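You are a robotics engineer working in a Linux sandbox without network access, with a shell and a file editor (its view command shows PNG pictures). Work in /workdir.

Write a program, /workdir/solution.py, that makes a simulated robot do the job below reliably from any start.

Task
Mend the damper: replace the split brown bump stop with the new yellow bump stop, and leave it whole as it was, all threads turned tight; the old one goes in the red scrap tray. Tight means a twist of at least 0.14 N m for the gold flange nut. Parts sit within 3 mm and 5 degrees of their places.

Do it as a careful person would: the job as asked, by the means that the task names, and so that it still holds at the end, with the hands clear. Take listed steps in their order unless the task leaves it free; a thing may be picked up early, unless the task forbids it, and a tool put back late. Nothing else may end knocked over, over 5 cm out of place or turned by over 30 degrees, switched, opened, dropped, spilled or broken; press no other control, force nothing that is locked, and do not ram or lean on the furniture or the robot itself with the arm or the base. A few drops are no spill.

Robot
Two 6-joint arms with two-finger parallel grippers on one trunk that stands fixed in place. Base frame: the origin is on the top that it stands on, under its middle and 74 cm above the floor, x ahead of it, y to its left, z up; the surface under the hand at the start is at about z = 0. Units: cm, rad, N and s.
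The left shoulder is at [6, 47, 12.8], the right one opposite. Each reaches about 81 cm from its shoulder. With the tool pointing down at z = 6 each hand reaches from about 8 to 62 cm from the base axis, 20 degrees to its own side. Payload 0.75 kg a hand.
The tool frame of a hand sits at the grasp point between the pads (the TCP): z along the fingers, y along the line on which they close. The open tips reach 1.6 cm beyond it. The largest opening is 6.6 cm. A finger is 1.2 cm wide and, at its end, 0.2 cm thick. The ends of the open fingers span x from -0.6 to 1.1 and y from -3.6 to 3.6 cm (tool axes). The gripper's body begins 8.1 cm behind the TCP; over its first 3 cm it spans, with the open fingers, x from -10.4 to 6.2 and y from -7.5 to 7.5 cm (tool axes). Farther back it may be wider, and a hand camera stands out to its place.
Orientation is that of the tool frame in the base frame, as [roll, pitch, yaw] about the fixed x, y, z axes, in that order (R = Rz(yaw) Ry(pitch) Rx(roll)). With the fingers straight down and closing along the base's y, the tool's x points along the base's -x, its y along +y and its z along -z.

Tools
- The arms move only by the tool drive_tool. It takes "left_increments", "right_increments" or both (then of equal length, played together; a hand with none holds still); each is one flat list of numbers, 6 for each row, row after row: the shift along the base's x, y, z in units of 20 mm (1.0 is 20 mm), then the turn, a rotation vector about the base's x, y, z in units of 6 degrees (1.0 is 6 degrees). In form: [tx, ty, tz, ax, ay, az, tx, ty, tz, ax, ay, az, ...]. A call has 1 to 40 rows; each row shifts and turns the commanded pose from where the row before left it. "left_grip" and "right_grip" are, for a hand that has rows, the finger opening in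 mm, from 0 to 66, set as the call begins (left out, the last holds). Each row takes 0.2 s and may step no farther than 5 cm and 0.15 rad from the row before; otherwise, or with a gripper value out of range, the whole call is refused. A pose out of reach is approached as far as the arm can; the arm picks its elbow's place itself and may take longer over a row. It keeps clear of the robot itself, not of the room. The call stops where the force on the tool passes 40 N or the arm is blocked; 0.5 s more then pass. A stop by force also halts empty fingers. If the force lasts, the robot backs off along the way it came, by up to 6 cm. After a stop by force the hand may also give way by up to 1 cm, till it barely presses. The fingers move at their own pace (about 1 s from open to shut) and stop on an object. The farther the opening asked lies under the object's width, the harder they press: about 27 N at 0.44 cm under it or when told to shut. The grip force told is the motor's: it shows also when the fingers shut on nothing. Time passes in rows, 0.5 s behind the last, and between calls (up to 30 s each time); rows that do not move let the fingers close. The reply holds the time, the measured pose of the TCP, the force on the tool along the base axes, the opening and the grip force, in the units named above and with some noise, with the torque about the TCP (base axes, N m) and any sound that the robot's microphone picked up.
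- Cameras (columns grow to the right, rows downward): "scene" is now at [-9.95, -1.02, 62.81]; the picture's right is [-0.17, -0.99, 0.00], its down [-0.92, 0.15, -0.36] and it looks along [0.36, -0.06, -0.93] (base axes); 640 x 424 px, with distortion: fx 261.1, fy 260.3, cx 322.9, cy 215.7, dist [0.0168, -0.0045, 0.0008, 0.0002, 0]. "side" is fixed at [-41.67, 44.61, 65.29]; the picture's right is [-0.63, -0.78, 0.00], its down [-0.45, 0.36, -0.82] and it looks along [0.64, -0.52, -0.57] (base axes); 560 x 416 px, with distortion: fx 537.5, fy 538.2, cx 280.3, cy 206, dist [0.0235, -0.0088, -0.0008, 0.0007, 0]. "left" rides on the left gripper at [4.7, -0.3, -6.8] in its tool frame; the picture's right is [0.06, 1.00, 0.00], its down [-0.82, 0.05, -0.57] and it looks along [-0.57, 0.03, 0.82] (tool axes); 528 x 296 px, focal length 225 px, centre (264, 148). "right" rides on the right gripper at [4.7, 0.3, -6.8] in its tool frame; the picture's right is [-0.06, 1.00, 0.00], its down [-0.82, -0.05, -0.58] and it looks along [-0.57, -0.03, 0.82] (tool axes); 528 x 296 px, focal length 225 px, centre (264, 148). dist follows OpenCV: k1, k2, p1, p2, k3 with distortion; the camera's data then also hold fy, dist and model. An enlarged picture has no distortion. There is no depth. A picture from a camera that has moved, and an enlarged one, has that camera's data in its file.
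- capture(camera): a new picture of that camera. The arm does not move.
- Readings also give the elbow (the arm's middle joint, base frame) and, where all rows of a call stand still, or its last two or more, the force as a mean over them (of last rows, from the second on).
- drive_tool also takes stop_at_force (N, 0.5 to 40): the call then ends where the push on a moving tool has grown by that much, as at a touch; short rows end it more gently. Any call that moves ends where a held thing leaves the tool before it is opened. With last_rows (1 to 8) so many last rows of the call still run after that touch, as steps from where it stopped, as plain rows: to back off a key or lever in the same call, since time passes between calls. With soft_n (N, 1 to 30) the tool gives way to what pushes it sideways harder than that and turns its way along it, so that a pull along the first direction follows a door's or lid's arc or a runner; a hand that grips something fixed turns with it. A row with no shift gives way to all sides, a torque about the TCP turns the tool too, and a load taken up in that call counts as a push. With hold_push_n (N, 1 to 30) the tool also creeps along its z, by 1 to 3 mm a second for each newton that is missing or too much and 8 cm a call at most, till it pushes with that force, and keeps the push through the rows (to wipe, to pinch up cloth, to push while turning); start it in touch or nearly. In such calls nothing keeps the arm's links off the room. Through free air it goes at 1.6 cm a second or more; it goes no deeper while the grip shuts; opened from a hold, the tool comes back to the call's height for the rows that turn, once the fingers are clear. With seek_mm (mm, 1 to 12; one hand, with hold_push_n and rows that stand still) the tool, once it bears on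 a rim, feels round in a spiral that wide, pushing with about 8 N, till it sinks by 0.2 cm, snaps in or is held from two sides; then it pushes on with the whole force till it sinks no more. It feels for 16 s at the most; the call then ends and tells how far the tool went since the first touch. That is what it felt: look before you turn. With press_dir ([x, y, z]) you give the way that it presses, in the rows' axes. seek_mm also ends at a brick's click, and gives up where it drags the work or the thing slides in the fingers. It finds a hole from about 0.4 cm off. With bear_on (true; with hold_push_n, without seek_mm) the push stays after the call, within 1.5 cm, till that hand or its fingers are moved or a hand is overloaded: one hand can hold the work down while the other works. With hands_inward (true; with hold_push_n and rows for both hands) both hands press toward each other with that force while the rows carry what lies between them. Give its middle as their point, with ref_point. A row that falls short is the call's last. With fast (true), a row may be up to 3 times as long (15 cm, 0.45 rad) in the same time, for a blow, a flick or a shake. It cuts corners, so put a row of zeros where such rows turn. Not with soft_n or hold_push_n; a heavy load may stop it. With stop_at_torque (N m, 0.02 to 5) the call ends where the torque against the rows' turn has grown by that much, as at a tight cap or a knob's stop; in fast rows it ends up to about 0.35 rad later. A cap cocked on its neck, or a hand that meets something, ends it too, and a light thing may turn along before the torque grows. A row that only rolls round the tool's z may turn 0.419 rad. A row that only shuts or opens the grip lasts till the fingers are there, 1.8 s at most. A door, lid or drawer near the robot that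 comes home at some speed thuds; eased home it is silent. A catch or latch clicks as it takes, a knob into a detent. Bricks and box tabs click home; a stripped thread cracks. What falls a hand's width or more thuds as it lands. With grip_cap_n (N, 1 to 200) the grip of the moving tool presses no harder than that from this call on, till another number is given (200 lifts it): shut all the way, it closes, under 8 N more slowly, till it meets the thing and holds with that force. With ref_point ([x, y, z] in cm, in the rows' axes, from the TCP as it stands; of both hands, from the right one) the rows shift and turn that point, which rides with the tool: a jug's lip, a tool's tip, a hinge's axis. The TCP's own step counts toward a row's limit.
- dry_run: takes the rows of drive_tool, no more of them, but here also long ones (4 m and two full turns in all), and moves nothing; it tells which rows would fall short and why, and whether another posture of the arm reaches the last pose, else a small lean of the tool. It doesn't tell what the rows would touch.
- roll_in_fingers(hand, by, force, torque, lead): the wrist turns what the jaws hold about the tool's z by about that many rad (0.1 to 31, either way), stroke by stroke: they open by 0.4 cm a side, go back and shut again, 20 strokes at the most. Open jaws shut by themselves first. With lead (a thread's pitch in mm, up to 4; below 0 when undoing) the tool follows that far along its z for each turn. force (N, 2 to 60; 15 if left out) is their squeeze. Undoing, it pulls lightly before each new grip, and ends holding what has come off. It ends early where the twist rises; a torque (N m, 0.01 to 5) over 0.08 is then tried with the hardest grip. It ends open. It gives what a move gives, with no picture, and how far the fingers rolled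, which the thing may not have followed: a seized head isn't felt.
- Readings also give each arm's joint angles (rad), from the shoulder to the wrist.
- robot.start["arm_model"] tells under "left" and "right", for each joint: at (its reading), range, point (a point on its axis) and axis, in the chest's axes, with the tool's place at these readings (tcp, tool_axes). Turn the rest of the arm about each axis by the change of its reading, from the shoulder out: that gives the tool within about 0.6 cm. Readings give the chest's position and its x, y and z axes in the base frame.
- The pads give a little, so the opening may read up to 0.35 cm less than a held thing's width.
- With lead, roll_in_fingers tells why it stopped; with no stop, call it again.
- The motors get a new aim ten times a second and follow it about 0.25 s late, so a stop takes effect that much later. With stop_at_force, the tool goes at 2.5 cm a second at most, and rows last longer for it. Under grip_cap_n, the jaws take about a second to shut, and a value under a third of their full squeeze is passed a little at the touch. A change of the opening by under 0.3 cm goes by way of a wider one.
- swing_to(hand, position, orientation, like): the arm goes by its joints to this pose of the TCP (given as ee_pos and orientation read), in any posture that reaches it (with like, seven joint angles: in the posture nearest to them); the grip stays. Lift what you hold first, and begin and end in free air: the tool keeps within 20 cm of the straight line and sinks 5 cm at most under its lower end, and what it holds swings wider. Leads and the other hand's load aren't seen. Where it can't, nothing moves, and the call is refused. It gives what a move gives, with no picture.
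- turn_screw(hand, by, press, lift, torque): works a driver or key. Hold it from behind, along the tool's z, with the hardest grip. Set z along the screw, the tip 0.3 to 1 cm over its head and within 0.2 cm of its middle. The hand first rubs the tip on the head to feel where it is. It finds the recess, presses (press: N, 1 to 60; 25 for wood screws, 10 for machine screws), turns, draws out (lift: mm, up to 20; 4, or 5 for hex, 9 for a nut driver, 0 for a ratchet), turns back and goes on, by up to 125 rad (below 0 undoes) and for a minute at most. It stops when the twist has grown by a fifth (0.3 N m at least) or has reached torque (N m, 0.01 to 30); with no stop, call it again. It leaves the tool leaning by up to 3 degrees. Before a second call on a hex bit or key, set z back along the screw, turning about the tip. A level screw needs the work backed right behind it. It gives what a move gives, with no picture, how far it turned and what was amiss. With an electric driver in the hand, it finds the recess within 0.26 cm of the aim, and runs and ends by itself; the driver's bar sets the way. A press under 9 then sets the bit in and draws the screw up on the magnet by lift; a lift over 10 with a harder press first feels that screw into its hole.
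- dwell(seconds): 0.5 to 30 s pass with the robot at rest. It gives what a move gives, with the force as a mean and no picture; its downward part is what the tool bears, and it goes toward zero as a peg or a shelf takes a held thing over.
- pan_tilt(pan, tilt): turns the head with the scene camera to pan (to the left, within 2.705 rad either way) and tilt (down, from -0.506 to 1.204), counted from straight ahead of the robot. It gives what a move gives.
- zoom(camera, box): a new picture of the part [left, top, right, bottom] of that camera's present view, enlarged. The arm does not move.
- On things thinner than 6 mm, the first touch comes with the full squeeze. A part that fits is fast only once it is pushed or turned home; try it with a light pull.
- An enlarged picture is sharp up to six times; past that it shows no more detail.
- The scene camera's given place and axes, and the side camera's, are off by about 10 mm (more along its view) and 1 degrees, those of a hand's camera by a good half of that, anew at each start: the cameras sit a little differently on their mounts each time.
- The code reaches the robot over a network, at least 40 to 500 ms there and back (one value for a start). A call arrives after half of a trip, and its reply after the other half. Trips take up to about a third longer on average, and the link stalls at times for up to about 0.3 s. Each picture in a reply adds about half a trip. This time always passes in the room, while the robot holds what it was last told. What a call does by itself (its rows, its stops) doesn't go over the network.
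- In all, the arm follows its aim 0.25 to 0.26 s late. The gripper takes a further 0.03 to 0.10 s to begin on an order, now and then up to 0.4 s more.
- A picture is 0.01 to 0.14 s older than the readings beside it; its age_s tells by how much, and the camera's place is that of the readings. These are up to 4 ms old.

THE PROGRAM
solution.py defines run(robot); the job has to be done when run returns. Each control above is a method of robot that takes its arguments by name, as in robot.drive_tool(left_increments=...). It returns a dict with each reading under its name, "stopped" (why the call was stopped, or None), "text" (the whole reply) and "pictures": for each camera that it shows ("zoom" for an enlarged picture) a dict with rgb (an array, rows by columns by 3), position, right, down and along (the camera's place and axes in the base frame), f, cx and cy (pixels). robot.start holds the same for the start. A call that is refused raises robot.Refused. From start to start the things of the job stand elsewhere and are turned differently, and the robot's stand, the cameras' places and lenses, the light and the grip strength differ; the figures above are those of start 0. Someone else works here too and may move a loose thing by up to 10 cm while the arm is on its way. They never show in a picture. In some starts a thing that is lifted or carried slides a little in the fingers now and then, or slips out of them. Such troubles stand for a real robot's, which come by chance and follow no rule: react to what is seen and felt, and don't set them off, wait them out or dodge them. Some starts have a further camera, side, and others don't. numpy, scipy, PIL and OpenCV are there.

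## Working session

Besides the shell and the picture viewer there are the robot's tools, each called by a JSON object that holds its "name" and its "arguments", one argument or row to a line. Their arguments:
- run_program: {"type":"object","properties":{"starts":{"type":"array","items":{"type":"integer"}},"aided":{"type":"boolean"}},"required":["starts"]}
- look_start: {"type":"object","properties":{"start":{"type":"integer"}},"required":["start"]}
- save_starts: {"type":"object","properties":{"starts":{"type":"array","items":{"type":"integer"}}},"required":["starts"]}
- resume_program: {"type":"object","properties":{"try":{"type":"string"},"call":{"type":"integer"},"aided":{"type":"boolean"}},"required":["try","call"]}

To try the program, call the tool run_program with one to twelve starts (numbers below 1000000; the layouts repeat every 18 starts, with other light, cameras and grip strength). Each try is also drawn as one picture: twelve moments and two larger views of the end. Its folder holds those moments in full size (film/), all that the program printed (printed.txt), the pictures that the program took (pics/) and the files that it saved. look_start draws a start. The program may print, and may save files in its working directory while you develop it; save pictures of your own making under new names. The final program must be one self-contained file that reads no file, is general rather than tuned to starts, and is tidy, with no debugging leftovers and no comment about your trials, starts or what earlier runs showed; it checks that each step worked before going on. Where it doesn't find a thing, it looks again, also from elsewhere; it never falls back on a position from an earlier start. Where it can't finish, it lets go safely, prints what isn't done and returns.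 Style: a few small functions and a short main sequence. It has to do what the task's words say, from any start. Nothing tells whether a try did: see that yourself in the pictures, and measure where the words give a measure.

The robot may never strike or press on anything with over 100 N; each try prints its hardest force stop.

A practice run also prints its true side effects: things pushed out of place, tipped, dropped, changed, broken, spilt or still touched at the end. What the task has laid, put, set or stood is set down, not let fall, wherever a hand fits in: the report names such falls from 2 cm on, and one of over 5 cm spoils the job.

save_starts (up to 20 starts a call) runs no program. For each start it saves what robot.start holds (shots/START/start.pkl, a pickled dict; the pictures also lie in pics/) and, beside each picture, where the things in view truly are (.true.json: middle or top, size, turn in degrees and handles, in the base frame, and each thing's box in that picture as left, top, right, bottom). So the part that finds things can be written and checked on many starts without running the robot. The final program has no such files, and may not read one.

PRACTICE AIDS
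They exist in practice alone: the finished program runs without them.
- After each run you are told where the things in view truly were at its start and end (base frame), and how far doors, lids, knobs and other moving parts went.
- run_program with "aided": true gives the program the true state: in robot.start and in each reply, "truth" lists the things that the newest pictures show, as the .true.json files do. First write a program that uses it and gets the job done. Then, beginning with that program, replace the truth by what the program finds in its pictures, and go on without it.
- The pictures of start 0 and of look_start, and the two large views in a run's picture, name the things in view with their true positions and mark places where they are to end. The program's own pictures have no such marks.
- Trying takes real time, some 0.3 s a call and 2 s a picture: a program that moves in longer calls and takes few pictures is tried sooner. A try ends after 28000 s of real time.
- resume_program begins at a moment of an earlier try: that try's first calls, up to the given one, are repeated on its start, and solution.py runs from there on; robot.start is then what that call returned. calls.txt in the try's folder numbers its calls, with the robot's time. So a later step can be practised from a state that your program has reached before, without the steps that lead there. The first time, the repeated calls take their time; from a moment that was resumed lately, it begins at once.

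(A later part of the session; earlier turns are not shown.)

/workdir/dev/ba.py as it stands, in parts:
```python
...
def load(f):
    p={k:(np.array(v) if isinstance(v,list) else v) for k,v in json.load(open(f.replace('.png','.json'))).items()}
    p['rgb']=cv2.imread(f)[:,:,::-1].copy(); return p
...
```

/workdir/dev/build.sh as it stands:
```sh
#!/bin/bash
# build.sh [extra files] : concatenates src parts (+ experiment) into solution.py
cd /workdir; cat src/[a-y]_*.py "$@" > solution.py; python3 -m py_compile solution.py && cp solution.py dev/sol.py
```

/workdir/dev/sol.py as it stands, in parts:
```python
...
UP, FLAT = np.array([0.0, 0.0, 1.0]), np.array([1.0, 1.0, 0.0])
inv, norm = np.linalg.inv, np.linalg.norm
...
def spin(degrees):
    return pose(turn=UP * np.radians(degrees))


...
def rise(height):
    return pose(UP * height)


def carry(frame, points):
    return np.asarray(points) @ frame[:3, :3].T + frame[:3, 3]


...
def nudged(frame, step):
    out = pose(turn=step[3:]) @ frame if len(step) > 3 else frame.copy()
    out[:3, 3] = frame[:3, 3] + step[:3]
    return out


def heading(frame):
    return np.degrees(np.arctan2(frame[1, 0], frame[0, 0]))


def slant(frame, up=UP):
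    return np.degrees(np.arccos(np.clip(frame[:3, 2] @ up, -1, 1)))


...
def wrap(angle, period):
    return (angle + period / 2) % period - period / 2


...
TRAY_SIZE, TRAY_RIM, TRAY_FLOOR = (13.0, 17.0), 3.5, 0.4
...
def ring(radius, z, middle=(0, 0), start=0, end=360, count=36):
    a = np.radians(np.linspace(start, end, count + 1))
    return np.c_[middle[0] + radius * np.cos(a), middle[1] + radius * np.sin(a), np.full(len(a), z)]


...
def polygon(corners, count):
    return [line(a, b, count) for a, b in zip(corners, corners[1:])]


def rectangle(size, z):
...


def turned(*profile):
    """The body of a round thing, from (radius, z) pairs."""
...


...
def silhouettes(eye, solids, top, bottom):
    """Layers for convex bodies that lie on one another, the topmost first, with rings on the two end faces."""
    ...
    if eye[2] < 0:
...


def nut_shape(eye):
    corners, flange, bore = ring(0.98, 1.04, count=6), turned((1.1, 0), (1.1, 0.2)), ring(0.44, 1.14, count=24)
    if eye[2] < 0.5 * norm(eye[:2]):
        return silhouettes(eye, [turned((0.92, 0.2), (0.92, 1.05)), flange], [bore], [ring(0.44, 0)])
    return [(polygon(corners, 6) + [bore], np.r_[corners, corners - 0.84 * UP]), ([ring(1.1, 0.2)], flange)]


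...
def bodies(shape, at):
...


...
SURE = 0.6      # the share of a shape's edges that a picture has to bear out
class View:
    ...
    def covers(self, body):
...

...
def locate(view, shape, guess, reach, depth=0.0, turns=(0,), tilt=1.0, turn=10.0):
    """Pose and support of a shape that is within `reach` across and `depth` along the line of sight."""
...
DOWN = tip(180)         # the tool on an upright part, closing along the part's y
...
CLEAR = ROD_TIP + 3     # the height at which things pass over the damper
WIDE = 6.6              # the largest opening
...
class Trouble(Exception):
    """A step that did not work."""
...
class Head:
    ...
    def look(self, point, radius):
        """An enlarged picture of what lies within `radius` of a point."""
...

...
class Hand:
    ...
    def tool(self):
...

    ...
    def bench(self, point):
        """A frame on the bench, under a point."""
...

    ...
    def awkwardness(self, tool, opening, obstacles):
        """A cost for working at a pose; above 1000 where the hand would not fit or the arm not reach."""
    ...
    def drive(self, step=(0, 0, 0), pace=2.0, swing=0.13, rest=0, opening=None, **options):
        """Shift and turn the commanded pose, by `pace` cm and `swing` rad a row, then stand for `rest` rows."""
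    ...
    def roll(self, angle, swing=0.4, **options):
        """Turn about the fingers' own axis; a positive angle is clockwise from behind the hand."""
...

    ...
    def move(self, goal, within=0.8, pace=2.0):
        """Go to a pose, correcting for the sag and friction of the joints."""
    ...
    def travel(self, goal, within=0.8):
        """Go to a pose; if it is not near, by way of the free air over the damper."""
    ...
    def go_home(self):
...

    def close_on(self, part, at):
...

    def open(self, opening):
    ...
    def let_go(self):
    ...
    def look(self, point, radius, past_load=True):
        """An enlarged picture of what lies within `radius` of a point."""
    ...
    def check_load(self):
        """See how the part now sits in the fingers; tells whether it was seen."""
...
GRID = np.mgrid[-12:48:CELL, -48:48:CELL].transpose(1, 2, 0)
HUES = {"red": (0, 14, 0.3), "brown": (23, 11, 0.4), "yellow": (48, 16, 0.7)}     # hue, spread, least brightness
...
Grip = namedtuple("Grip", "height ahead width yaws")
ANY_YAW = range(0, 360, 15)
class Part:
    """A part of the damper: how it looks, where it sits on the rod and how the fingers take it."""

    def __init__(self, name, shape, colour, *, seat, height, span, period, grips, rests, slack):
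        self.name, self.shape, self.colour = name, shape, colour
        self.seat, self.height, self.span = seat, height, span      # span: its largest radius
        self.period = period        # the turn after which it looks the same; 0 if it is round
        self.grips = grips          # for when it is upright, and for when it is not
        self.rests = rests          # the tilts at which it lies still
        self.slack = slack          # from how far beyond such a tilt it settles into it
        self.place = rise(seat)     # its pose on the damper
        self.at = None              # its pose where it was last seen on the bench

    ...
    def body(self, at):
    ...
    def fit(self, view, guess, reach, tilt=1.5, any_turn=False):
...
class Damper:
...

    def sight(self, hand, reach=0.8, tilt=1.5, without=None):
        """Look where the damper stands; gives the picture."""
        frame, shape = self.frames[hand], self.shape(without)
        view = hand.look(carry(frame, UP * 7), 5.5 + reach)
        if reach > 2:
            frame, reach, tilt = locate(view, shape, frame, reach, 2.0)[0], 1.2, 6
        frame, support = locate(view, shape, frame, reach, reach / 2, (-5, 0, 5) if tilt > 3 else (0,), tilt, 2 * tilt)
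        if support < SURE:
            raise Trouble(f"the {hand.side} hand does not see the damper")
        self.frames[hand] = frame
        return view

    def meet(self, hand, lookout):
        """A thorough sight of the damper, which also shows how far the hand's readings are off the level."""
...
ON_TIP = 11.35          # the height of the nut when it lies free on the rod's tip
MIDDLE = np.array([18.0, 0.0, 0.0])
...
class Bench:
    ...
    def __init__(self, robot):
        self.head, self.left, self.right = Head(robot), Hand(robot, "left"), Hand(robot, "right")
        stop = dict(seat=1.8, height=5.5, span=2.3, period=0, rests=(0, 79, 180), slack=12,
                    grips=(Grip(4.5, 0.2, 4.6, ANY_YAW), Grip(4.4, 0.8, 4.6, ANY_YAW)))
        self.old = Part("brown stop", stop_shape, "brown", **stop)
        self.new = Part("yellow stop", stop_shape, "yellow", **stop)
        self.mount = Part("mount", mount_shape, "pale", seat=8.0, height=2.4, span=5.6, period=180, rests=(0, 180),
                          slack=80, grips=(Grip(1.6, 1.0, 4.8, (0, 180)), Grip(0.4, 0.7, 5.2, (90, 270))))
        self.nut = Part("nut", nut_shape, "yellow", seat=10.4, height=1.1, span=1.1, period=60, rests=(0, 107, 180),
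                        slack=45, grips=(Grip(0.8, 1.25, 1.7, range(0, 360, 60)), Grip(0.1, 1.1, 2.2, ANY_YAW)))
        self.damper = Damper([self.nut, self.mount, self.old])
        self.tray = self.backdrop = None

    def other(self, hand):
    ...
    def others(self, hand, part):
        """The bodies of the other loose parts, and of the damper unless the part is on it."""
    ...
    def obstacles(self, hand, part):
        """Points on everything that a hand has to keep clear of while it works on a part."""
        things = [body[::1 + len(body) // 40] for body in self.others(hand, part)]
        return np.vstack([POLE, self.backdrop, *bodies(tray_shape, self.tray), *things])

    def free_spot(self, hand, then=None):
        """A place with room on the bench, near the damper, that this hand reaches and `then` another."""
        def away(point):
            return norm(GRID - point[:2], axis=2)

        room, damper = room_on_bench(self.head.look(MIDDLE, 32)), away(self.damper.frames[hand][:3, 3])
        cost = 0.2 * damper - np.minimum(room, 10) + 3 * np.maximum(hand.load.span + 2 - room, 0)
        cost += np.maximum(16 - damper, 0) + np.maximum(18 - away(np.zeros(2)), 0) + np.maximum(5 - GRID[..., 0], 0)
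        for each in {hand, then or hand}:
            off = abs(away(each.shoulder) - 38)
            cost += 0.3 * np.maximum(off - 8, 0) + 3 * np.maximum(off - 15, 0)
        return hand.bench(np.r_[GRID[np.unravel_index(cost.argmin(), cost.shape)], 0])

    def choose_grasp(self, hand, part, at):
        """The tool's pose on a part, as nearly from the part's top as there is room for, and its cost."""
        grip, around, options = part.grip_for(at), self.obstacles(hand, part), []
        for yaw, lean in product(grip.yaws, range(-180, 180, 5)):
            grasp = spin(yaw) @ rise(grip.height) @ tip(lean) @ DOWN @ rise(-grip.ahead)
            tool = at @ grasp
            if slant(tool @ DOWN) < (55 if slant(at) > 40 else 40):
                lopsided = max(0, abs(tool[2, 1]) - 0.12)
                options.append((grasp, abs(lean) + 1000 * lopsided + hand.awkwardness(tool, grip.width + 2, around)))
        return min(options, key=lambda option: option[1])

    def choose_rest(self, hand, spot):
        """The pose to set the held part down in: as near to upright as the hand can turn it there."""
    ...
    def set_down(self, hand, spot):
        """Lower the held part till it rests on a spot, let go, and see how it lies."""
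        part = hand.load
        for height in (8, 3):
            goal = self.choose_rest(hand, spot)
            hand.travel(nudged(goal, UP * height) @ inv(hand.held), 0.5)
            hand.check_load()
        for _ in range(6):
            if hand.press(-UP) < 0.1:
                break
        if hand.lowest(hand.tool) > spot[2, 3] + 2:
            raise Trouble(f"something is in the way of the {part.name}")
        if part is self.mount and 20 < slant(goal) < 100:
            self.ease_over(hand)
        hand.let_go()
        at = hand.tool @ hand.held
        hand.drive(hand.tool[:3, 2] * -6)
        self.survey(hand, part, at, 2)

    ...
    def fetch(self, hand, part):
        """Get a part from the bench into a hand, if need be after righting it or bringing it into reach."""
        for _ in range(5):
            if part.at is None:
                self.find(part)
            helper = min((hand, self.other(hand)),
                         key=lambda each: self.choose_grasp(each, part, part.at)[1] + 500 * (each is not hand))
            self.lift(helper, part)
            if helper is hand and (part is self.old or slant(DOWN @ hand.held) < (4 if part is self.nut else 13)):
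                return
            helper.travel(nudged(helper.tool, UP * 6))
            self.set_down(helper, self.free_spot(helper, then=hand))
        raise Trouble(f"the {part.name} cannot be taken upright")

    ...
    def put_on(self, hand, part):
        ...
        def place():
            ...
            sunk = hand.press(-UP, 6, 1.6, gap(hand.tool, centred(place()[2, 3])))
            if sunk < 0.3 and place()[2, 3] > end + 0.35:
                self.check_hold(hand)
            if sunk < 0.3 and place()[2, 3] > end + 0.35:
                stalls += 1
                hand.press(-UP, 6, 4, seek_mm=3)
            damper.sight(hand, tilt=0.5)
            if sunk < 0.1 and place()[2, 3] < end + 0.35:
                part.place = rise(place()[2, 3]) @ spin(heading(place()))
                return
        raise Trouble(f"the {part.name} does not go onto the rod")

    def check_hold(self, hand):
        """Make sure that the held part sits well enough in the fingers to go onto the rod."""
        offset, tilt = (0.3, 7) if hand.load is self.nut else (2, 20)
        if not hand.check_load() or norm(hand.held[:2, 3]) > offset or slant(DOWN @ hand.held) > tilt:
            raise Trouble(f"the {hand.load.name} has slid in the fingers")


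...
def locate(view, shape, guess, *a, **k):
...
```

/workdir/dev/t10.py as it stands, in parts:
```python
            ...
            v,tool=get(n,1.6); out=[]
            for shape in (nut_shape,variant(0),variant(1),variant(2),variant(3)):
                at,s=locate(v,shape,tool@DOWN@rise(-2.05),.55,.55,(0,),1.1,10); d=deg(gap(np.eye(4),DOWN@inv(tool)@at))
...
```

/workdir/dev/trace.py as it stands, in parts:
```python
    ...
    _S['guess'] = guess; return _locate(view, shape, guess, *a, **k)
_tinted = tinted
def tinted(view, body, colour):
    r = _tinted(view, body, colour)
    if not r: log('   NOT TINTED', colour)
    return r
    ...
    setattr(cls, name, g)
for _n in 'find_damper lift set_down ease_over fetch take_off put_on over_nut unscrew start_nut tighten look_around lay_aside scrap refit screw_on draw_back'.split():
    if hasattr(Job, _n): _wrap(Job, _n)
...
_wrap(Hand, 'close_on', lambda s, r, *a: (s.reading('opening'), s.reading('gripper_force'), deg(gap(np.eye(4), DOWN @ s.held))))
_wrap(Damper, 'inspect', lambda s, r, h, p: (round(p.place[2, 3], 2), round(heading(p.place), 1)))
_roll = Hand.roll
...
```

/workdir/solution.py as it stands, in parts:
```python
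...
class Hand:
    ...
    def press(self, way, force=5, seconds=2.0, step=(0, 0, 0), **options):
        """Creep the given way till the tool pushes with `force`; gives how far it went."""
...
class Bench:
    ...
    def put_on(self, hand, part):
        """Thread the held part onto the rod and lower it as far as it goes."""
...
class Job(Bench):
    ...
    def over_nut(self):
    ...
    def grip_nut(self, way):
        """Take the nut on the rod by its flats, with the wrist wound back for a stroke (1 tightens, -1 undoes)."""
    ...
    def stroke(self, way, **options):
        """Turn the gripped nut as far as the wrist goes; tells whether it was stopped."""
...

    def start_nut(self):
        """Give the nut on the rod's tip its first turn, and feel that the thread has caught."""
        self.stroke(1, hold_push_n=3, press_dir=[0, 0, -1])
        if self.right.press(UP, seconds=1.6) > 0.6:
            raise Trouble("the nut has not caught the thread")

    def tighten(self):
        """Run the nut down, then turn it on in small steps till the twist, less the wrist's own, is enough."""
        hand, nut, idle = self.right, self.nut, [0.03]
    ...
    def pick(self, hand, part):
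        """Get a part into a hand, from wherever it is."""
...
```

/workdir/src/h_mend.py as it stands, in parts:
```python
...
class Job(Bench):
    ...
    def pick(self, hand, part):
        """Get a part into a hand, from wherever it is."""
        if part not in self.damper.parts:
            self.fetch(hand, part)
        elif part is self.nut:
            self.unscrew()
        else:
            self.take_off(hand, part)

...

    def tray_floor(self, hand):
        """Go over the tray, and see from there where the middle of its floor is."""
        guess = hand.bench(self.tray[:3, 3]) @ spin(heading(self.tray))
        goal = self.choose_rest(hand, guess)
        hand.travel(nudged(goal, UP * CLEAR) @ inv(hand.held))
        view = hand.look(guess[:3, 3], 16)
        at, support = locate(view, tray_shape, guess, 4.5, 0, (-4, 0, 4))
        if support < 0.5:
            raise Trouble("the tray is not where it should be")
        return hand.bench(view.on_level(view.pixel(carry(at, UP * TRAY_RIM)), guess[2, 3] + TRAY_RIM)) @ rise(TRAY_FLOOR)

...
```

View /workdir/pics/a.png

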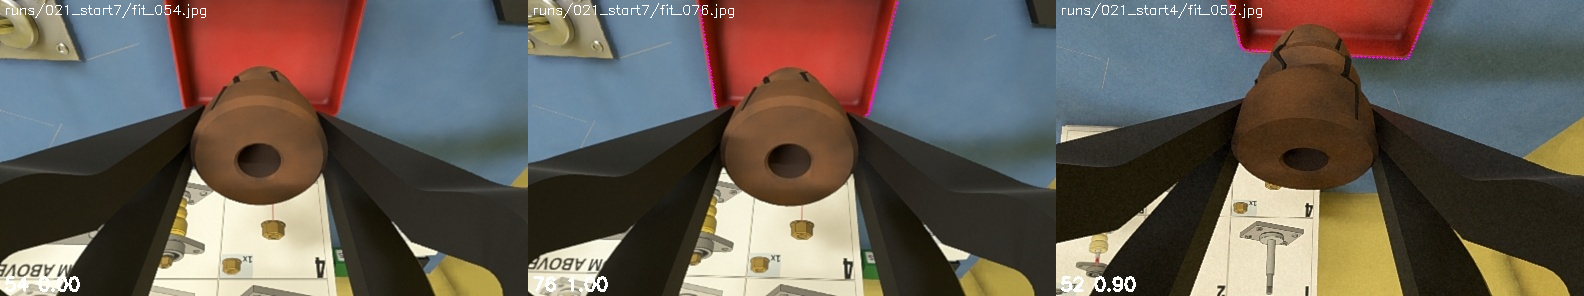

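```bash
cd /workdir && cat > dev/ed.py <<'EOF'
def sub(f, a, b):
    f='/workdir/src/'+[n for n in __import__('os').listdir('/workdir/src') if n.startswith(f+'_')][0]
    s=open(f).read(); assert s.count(a)==1, (f, s.count(a), a); open(f,'w').write(s.replace(a,b))
def fun(f, name, new, indent=''):
    """replace a whole function/method"""
    import re,os
    f='/workdir/src/'+[n for n in os.listdir('/workdir/src') if n.startswith(f+'_')][0]
    L=open(f).read().split('\n'); i=[k for k,l in enumerate(L) if l.startswith(f'{indent}def {name}(')]; assert len(i)==1,(name,i); i=i[0]
    j=i+1
    while j<len(L) and (not L[j].strip() or L[j].startswith(indent+' ')): j+=1
    while not L[j-1].strip(): j-=1
    if not new:
        while j<len(L) and not L[j].strip(): j+=1
    L[i:j]=new.strip('\n').split('\n') if new else []
    open(f,'w').write('\n'.join(L))
def meth(f,name,new): fun(f,name,new,'    ')
EOF
python3 - <<'EOF'
import sys; sys.path.insert(0,'dev')
from ed import *
fun('b','nut_shape','''
def nut_shape(eye):
    face, flange = ring(0.86, 1.1, count=6), turned((1.04, 0), (1.1, 0.06), (1.1, 0.14), (1.04, 0.2))
    hexagon = np.r_[face, ring(0.98, 1.01, count=6), ring(0.98, 0.2, count=6)]
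    return silhouettes(eye, [hexagon, flange], [ring(0.445, 1.1, count=48)] + polygon(face, 12), [ring(0.445, 0)])
''')
fun('b','tray_shape','')
sub('g','*bodies(tray_shape, self.tray), *things])','*rim, *things])')
sub('g','''        things = [body[::1 + len(body) // 40] for body in self.others(hand, part)]
''','''        things = [body[::1 + len(body) // 40] for body in self.others(hand, part)]
        rim = polygon(carry(self.tray, rectangle(TRAY_SIZE, TRAY_RIM)), 16)
''')
meth('h','tray_floor','''
    def tray_floor(self, hand):
        """Go over the tray, and make sure that its floor is below."""
        floor = hand.bench(self.tray[:3, 3]) @ rise(TRAY_FLOOR)
        hand.travel(nudged(self.choose_rest(hand, floor), UP * 8) @ inv(hand.held))
        if not tinted(hand.look(floor[:3, 3], 12), carry(floor, ring(5, 0)), "red", 0.6):
            raise Trouble("the tray is not where it should be")
        return floor
''')
fun('e','tinted','''
def tinted(view, body, colour, least=0.25):
    """Whether at least such a share of what a body covers in the picture could be of this colour."""
    if colour not in HUES:
        return True
    hue, saturation, _ = cv2.split(cv2.cvtColor(view.rgb.astype(np.float32), cv2.COLOR_RGB2HSV))
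    fits = (abs(wrap(hue - HUES[colour][0], 360)) < 1.5 * HUES[colour][1]) & (saturation > 0.42)
    shown = view.covers(body) & ~view.hidden
    return np.sum(fits & shown) >= least * np.sum(shown)
''')
# lean allowed
sub('f','period, grips, rests, slack):','period, grips, lean, rests, slack):')
sub('f','''        self.rests = rests ''','''        self.lean = lean            # how far it may lean in the fingers for what is to be done with it
        self.rests = rests ''')
sub('g','''self.old = Part("brown stop", stop_shape, "brown", **stop)''','''self.old = Part("brown stop", stop_shape, "brown", lean=180, **stop)''')
sub('g','''"yellow", **stop)''','''"yellow", lean=13, **stop)''')
sub('g','''slack=80, grips=(Grip(1.6''','''lean=13, slack=80, grips=(Grip(1.6''')
sub('g','''slack=45, grips=(Grip(0.8, 1.25, 1.7, range(0, 360, 60)), Grip(0.1, 1.1, 2.2, ANY_YAW)))''','''lean=4, slack=45,
                        grips=(Grip(0.8, 1.25, 1.7, range(0, 360, 60)), Grip(0.1, 1.1, 2.2, ANY_YAW)))''')
sub('g','''                lopsided = max(0, abs(tool[2, 1]) - 0.12)
                options.append((grasp, abs(lean) + 1000 * lopsided + hand.awkwardness(tool, grip.width + 2, around)))
''','''                cost = abs(lean) + 50 * (abs(lean) > part.lean) + 1000 * max(0, abs(tool[2, 1]) - 0.12)
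                options.append((grasp, cost + hand.awkwardness(tool, grip.width + 2, around)))
''')
sub('g','''(part is self.old or slant(DOWN @ hand.held) < (4 if part is self.nut else 13)):''','''slant(DOWN @ hand.held) <= part.lean:''')
sub('g','''        offset, tilt = (0.3, 7) if hand.load is self.nut else (2, 20)
        if not hand.check_load() or norm(hand.held[:2, 3]) > offset or slant(DOWN @ hand.held) > tilt:
            raise Trouble(f"the {hand.load.name} has slid in the fingers")''','''        part = hand.load
        offset = 0.35 if part is self.nut else 2
        if not hand.check_load() or norm(hand.held[:2, 3]) > offset or slant(DOWN @ hand.held) > 1.6 * part.lean:
            raise Trouble(f"the {part.name} has slid in the fingers")''')
sub('g','''        cost += np.maximum(16 - damper, 0) + np.maximum(18 - away(np.zeros(2)), 0) + np.maximum(5 - GRID[..., 0], 0)
''','''        cost += np.maximum(16 - damper, 0) + np.maximum(18 - away(np.zeros(2)), 0)
        cost += np.maximum(abs(GRID[..., 0] - MIDDLE[0]) - 13, 0)
''')
meth('g','take_off','''
    def grip_on_rod(self, hand, part):
        damper = self.damper
        self.other(hand).go_home()
        grasp = self.choose_grasp(hand, part, damper.frames[hand] @ part.place)[0]
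        hand.open(WIDE)
        damper.meet(hand, part.place @ grasp @ rise(min(part.place[2, 3] + grasp[2, 3] - 19, -8)))
        if part.period:
            damper.inspect(hand, part, height=False)
        for back in (5, 2):
            hand.move(damper.frames[hand] @ part.place @ grasp @ rise(-back), 0.15 + back / 15, pace=1)
            damper.sight(hand, 1.0)
        hand.move(damper.frames[hand] @ part.place @ grasp, 0.15, pace=1)
        hand.close_on(part, damper.frames[hand] @ part.place)

    def take_off(self, hand, part):
        """Draw a part off the rod."""
        self.grip_on_rod(hand, part)
        self.damper.parts.remove(part)
        hand.drive(UP * (CLEAR - 1 - part.place[2, 3]), pace=0.5, soft_n=2)
''')
sub('g','part.place = rise(place()[2, 3]) @ spin(heading(place()))\n                return','part.place = rise(end) @ spin(heading(place()))\n                return')
meth('f','sight' if False else 'inspect','''
    def inspect(self, hand, part, height=True):
        """Measure how a part is turned on the rod, and how high it sits."""
        view, frame = self.sight(hand, without=part), self.frames[hand]
        at = inv(frame) @ part.sight(view, frame @ part.place, reach=0.6, tilt=0.4, any_turn=True)
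        eye, middle = carry(inv(frame), view.eye), part.middle(at)
        on_axis = eye - (middle - eye) * (eye[:2] @ (middle - eye)[:2]) / norm((middle - eye)[:2]) ** 2
        part.place = rise(on_axis[2] - part.height / 2 if height else part.place[2, 3]) @ spin(heading(at))
''')
sub('f','''        frame, shape = self.frames[hand], self.shape(without)
        view = hand.look(carry(frame, UP * 7), 5.5 + reach)
        if reach > 2:
            frame, reach, tilt = locate(view, shape, frame, reach, 2.0)[0], 1.2, 6
        frame, support = locate(view, shape, frame, reach, reach / 2, (-5, 0, 5) if tilt > 3 else (0,), tilt, 2 * tilt)
        if support < SURE:
            raise Trouble(f"the {hand.side} hand does not see the damper")
        self.frames[hand] = frame
        return view
''','''        view = hand.look(carry(self.frames[hand], UP * 7), 5.5 + reach)
        frame, support = self.fit(view, self.frames[hand], reach, tilt, without)
        if support < 0.8 and self.follow_turn(view, frame if support > 0.45 else self.frames[hand]):
            frame, support = self.fit(view, self.frames[hand], reach, tilt, without)
        if support < SURE:
            raise Trouble(f"the {hand.side} hand does not see the damper")
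        self.frames[hand] = frame
        return view

    def follow_turn(self, view, frame):
        """See whether the mount has turned on the rod, as it may along with the nut."""
        for part in self.parts:
            if part.shape is mount_shape:
                at, support = part.fit(view, frame @ part.place, 1.5, any_turn=True)
                if support > 0.7 and abs(heading(inv(frame @ part.place) @ at)) > 3:
                    part.place = rise(part.place[2, 3]) @ spin(heading(inv(frame) @ at))
                    return True
        return False
''')
sub('f','''    def sight(self, hand, reach=0.8''','''    def fit(self, view, frame, reach, tilt, without):
        shape = self.shape(without)
        if reach > 2:
            frame, reach, tilt = locate(view, shape, frame, reach, 2.0)[0], 1.2, 6
        return locate(view, shape, frame, reach, reach / 2, (-5, 0, 5) if tilt > 3 else (0,), tilt, 2 * tilt)

    def sight(self, hand, reach=0.8''')
meth('h','fitted','''
    def fitted(self, part):
        """Whether a part was last seen in its place, or for the nut, on its thread."""
        highest = ON_TIP - 0.1 if part is self.nut else part.seat + 0.6
        return part in self.damper.parts and part.place[2, 3] < highest

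    def straighten(self, mount, degrees):
        """Turn the mount back into line with the foot if it is off by more than so much, loosening the nut first."""
        hand = self.right
        for _ in range(3):
            askew = wrap(heading(mount.place), 180)
            if abs(askew) < degrees:
                return
            self.grip_on_rod(hand, mount)
            hand.roll(np.radians(wrap(heading(mount.place), 180)), swing=0.1, rest=2)
            mount.place = rise(mount.seat)
            self.leave(mount, height=False)
        raise Trouble("the mount stays askew")

    def leave(self, part, height=True):
        """Let go of a part on the rod, and see from above how it sits."""
        hand = self.right
        hand.let_go()
        hand.move(self.damper.frames[hand] @ rise(CLEAR + 1) @ spin(heading(hand.tool @ DOWN)) @ DOWN, 0.5, pace=1)
        self.damper.inspect(hand, part, height)
''')
EOF
sed -n '/def fitted/,$p' src/h_mend.py
```

```text
    def fitted(self, part):
        """Whether a part was last seen in its place, or for the nut, on its thread."""
        highest = ON_TIP - 0.1 if part is self.nut else part.seat + 0.6
        return part in self.damper.parts and part.place[2, 3] < highest

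    def straighten(self, mount, degrees):
        """Turn the mount back into line with the foot if it is off by more than so much, loosening the nut first."""
        hand = self.right
        for _ in range(3):
            askew = wrap(heading(mount.place), 180)
            if abs(askew) < degrees:
                return
            self.grip_on_rod(hand, mount)
            hand.roll(np.radians(wrap(heading(mount.place), 180)), swing=0.1, rest=2)
            mount.place = rise(mount.seat)
            self.leave(mount, height=False)
        raise Trouble("the mount stays askew")

    def leave(self, part, height=True):
        """Let go of a part on the rod, and see from above how it sits."""
        hand = self.right
        hand.let_go()
        hand.move(self.damper.frames[hand] @ rise(CLEAR + 1) @ spin(heading(hand.tool @ DOWN)) @ DOWN, 0.5, pace=1)
        self.damper.inspect(hand, part, height)

    def in_tray(self, part):
        if part in self.damper.parts:
            return False
        self.find_tray()
        if part.at is None:
            self.find(part)
        return np.all(np.abs(carry(inv(self.tray), part.middle(part.at))[:2]) < np.array(TRAY_SIZE) / 2 - 1)

    def tray_floor(self, hand):
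        """Go over the tray, and make sure that its floor is below."""
        floor = hand.bench(self.tray[:3, 3]) @ rise(TRAY_FLOOR)
        hand.travel(nudged(self.choose_rest(hand, floor), UP * 8) @ inv(hand.held))
        if not tinted(hand.look(floor[:3, 3], 12), carry(floor, ring(5, 0)), "red", 0.6):
            raise Trouble("the tray is not where it should be")
        return floor

    def look_around(self, part):
        for hand in (self.left, self.right):
            hand.calibrate()
        self.backdrop = things_behind(self.head.look(MIDDLE, 32), MIDDLE[0] + 8)
        self.find_damper()
        self.right.go_home()
        self.find_tray()
        self.find(part)

    def lay_aside(self, part):
        self.pick(self.right, part)
        self.set_down(self.right, self.free_spot(self.right))

    def scrap(self, part):
        if not self.in_tray(part):
            self.pick(self.left, part)
            self.set_down(self.left, self.tray_floor(self.left))
            self.left.go_home()
        if not self.in_tray(part):
            raise Trouble(f"the {part.name} is not in the tray")

    def refit(self, part):
        hand = self.right
        if not self.fitted(part):
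            self.pick(hand, part)
            self.put_on(hand, part)
            if part is self.nut:
                self.start_nut()
            self.damper.parts.insert(0, part)
            hand.let_go()
            hand.move(self.damper.frames[hand] @ rise(CLEAR + 1) @ spin(heading(hand.tool @ DOWN)) @ DOWN, 0.5, pace=1)
            self.damper.inspect(hand, part)
        if not self.fitted(part):
            raise Trouble(f"the {part.name} is not in its place")
        if part is not self.nut:
            part.place = rise(part.seat)

    def screw_on(self, nut):
        self.refit(nut)
        self.over_nut()
        self.tighten()
        self.right.let_go()
        self.right.drive(UP * 5)
        self.over_nut()
        if nut.place[2, 3] > nut.seat + 0.25:
            raise Trouble("the nut is not on its seat")
        self.damper.inspect(self.right, self.mount)
        if not self.fitted(self.mount, degrees=5):
            print("Not done: the mount has turned out of its place under the nut.")

    def draw_back(self):
        """Raise the hands, and set down what they hold."""
        for hand in (self.left, self.right):
            if not hand.load:
                hand.let_go()
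            hand.drive(UP * max(CLEAR - hand.lowest(hand.tool), 0), pace=1, soft_n=3)
            if hand.load:
                self.set_down(hand, self.free_spot(hand))
            hand.go_home()

    def attempt(self, step, part):
        """Do a step; after a trouble, draw back, see anew where the part is, and try again."""
        for tried in range(TRIES):
            try:
                if tried:
                    self.draw_back()
                if tried and step != self.look_around:
                    self.right.open(WIDE)
                    self.damper.recheck(self.right, part)
                step(part)
                return True
            except (Trouble, self.right.robot.Refused) as trouble:
                print(f"{step.__name__}: {trouble}")
        return False


def run(robot):
    job = Job(robot)
    steps = [(job.look_around, job.new), (job.lay_aside, job.nut), (job.lay_aside, job.mount), (job.scrap, job.old),
             (job.refit, job.new), (job.refit, job.mount), (job.screw_on, job.nut)]
    while steps and job.attempt(*steps[0]):
        steps.pop(0)
    for step, part in steps:
        print(f"Not done: {step.__name__.replace('_', ' ')} ({part.name})")
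    try:
        job.draw_back()
    except (Trouble, robot.Refused) as trouble:
        print(f"Not done: drawing the hands back ({trouble})")
```

```bash
cd /workdir && python3 - <<'EOF'
import sys; sys.path.insert(0,'dev')
from ed import *
meth('h','straighten','''
    def straighten(self, mount):
        """Turn the mount on the rod till it is in line with the foot."""
        for _ in range(3):
            if abs(wrap(heading(mount.place), 180)) < 2:
                return
            self.grip_on_rod(self.right, mount)
            self.right.roll(np.radians(wrap(heading(mount.place), 180)), swing=0.1, rest=2)
            mount.place = rise(mount.seat)
            self.leave(mount, height=False)
        raise Trouble("the mount stays askew")
''')
meth('h','leave','''
    def leave(self, part, height=True):
        """Let go on the rod, and see from above how a part sits."""
        hand, above = self.right, self.damper.frames[self.right] @ rise(CLEAR + 1)
        hand.let_go()
        hand.drive(above[:3, 2] * (above[2, 3] - hand.tool[2, 3]), pace=1)
        hand.travel(above @ DOWN, 0.5)
        self.damper.sight(hand, 1.8)
        self.damper.inspect(hand, part, height)
''')
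meth('h','refit','''
    def refit(self, part):
        if not self.fitted(part):
            self.pick(self.right, part)
            self.put_on(self.right, part)
            self.leave(part)
        if not self.fitted(part):
            raise Trouble(f"the {part.name} is not in its place")
        part.place[2, 3] = part.seat
        if part is self.mount:
            self.straighten(part)
''')
meth('h','screw_on','''
    def screw_on(self, nut):
        def askew():
            return abs(wrap(heading(self.mount.place), 180)) > 4

        if not self.fitted(nut):
            self.pick(self.right, nut)
            self.put_on(self.right, nut)
        elif askew():
            self.over_nut()
            self.grip_nut(-1)
            self.stroke(-1)
            self.leave(self.mount, height=False)
            self.straighten(self.mount)
        self.tighten()
        self.leave(self.mount, height=False)
        self.damper.inspect(self.right, nut)
        if nut.place[2, 3] > nut.seat + 0.25:
            raise Trouble("the nut is not on its seat")
        if askew():
            raise Trouble("the mount has turned with the nut")
''')
meth('h','start_nut','''
    def start_nut(self):
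        """Give the nut on the rod's tip its first turn, and feel that the thread has caught."""
        self.stroke(1, hold_push_n=3, press_dir=[0, 0, -1])
        if self.right.press(UP, seconds=1.6) > 0.6:
            self.damper.parts.remove(self.nut)
            raise Trouble("the nut has not caught the thread")
''')
sub('h','''            self.put_on(self.right, nut)
        elif askew():''','''            self.put_on(self.right, nut)
            self.start_nut()
        elif askew():''')
sub('h','''            self.straighten(self.mount)
        self.tighten()''','''            self.straighten(self.mount)
        if self.right.load is None:
            self.over_nut()
        self.tighten()''')
sub('g','''part.place = rise(end) @ spin(heading(place()))
                return''','''part.place = rise(end) @ spin(heading(place()))
                return damper.parts.insert(0, part)''')
EOF
sed -i "s/lambda s, r, h, p: (round(p.place/lambda s, r, h, p, *a: (round(p.place/; s/^_tinted = tinted/_tinted = tinted/; s/def tinted(view, body, colour):/def tinted(view, body, colour, *a):/; s/_tinted(view, body, colour)/_tinted(view, body, colour, *a)/; s/ draw_back'.split/ draw_back straighten'.split/" dev/trace.py
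dev/build.sh dev/trace.py; python3 -m pyflakes solution.py 2>&1 | head
```

```text
python3.13: No module named pyflakes
```

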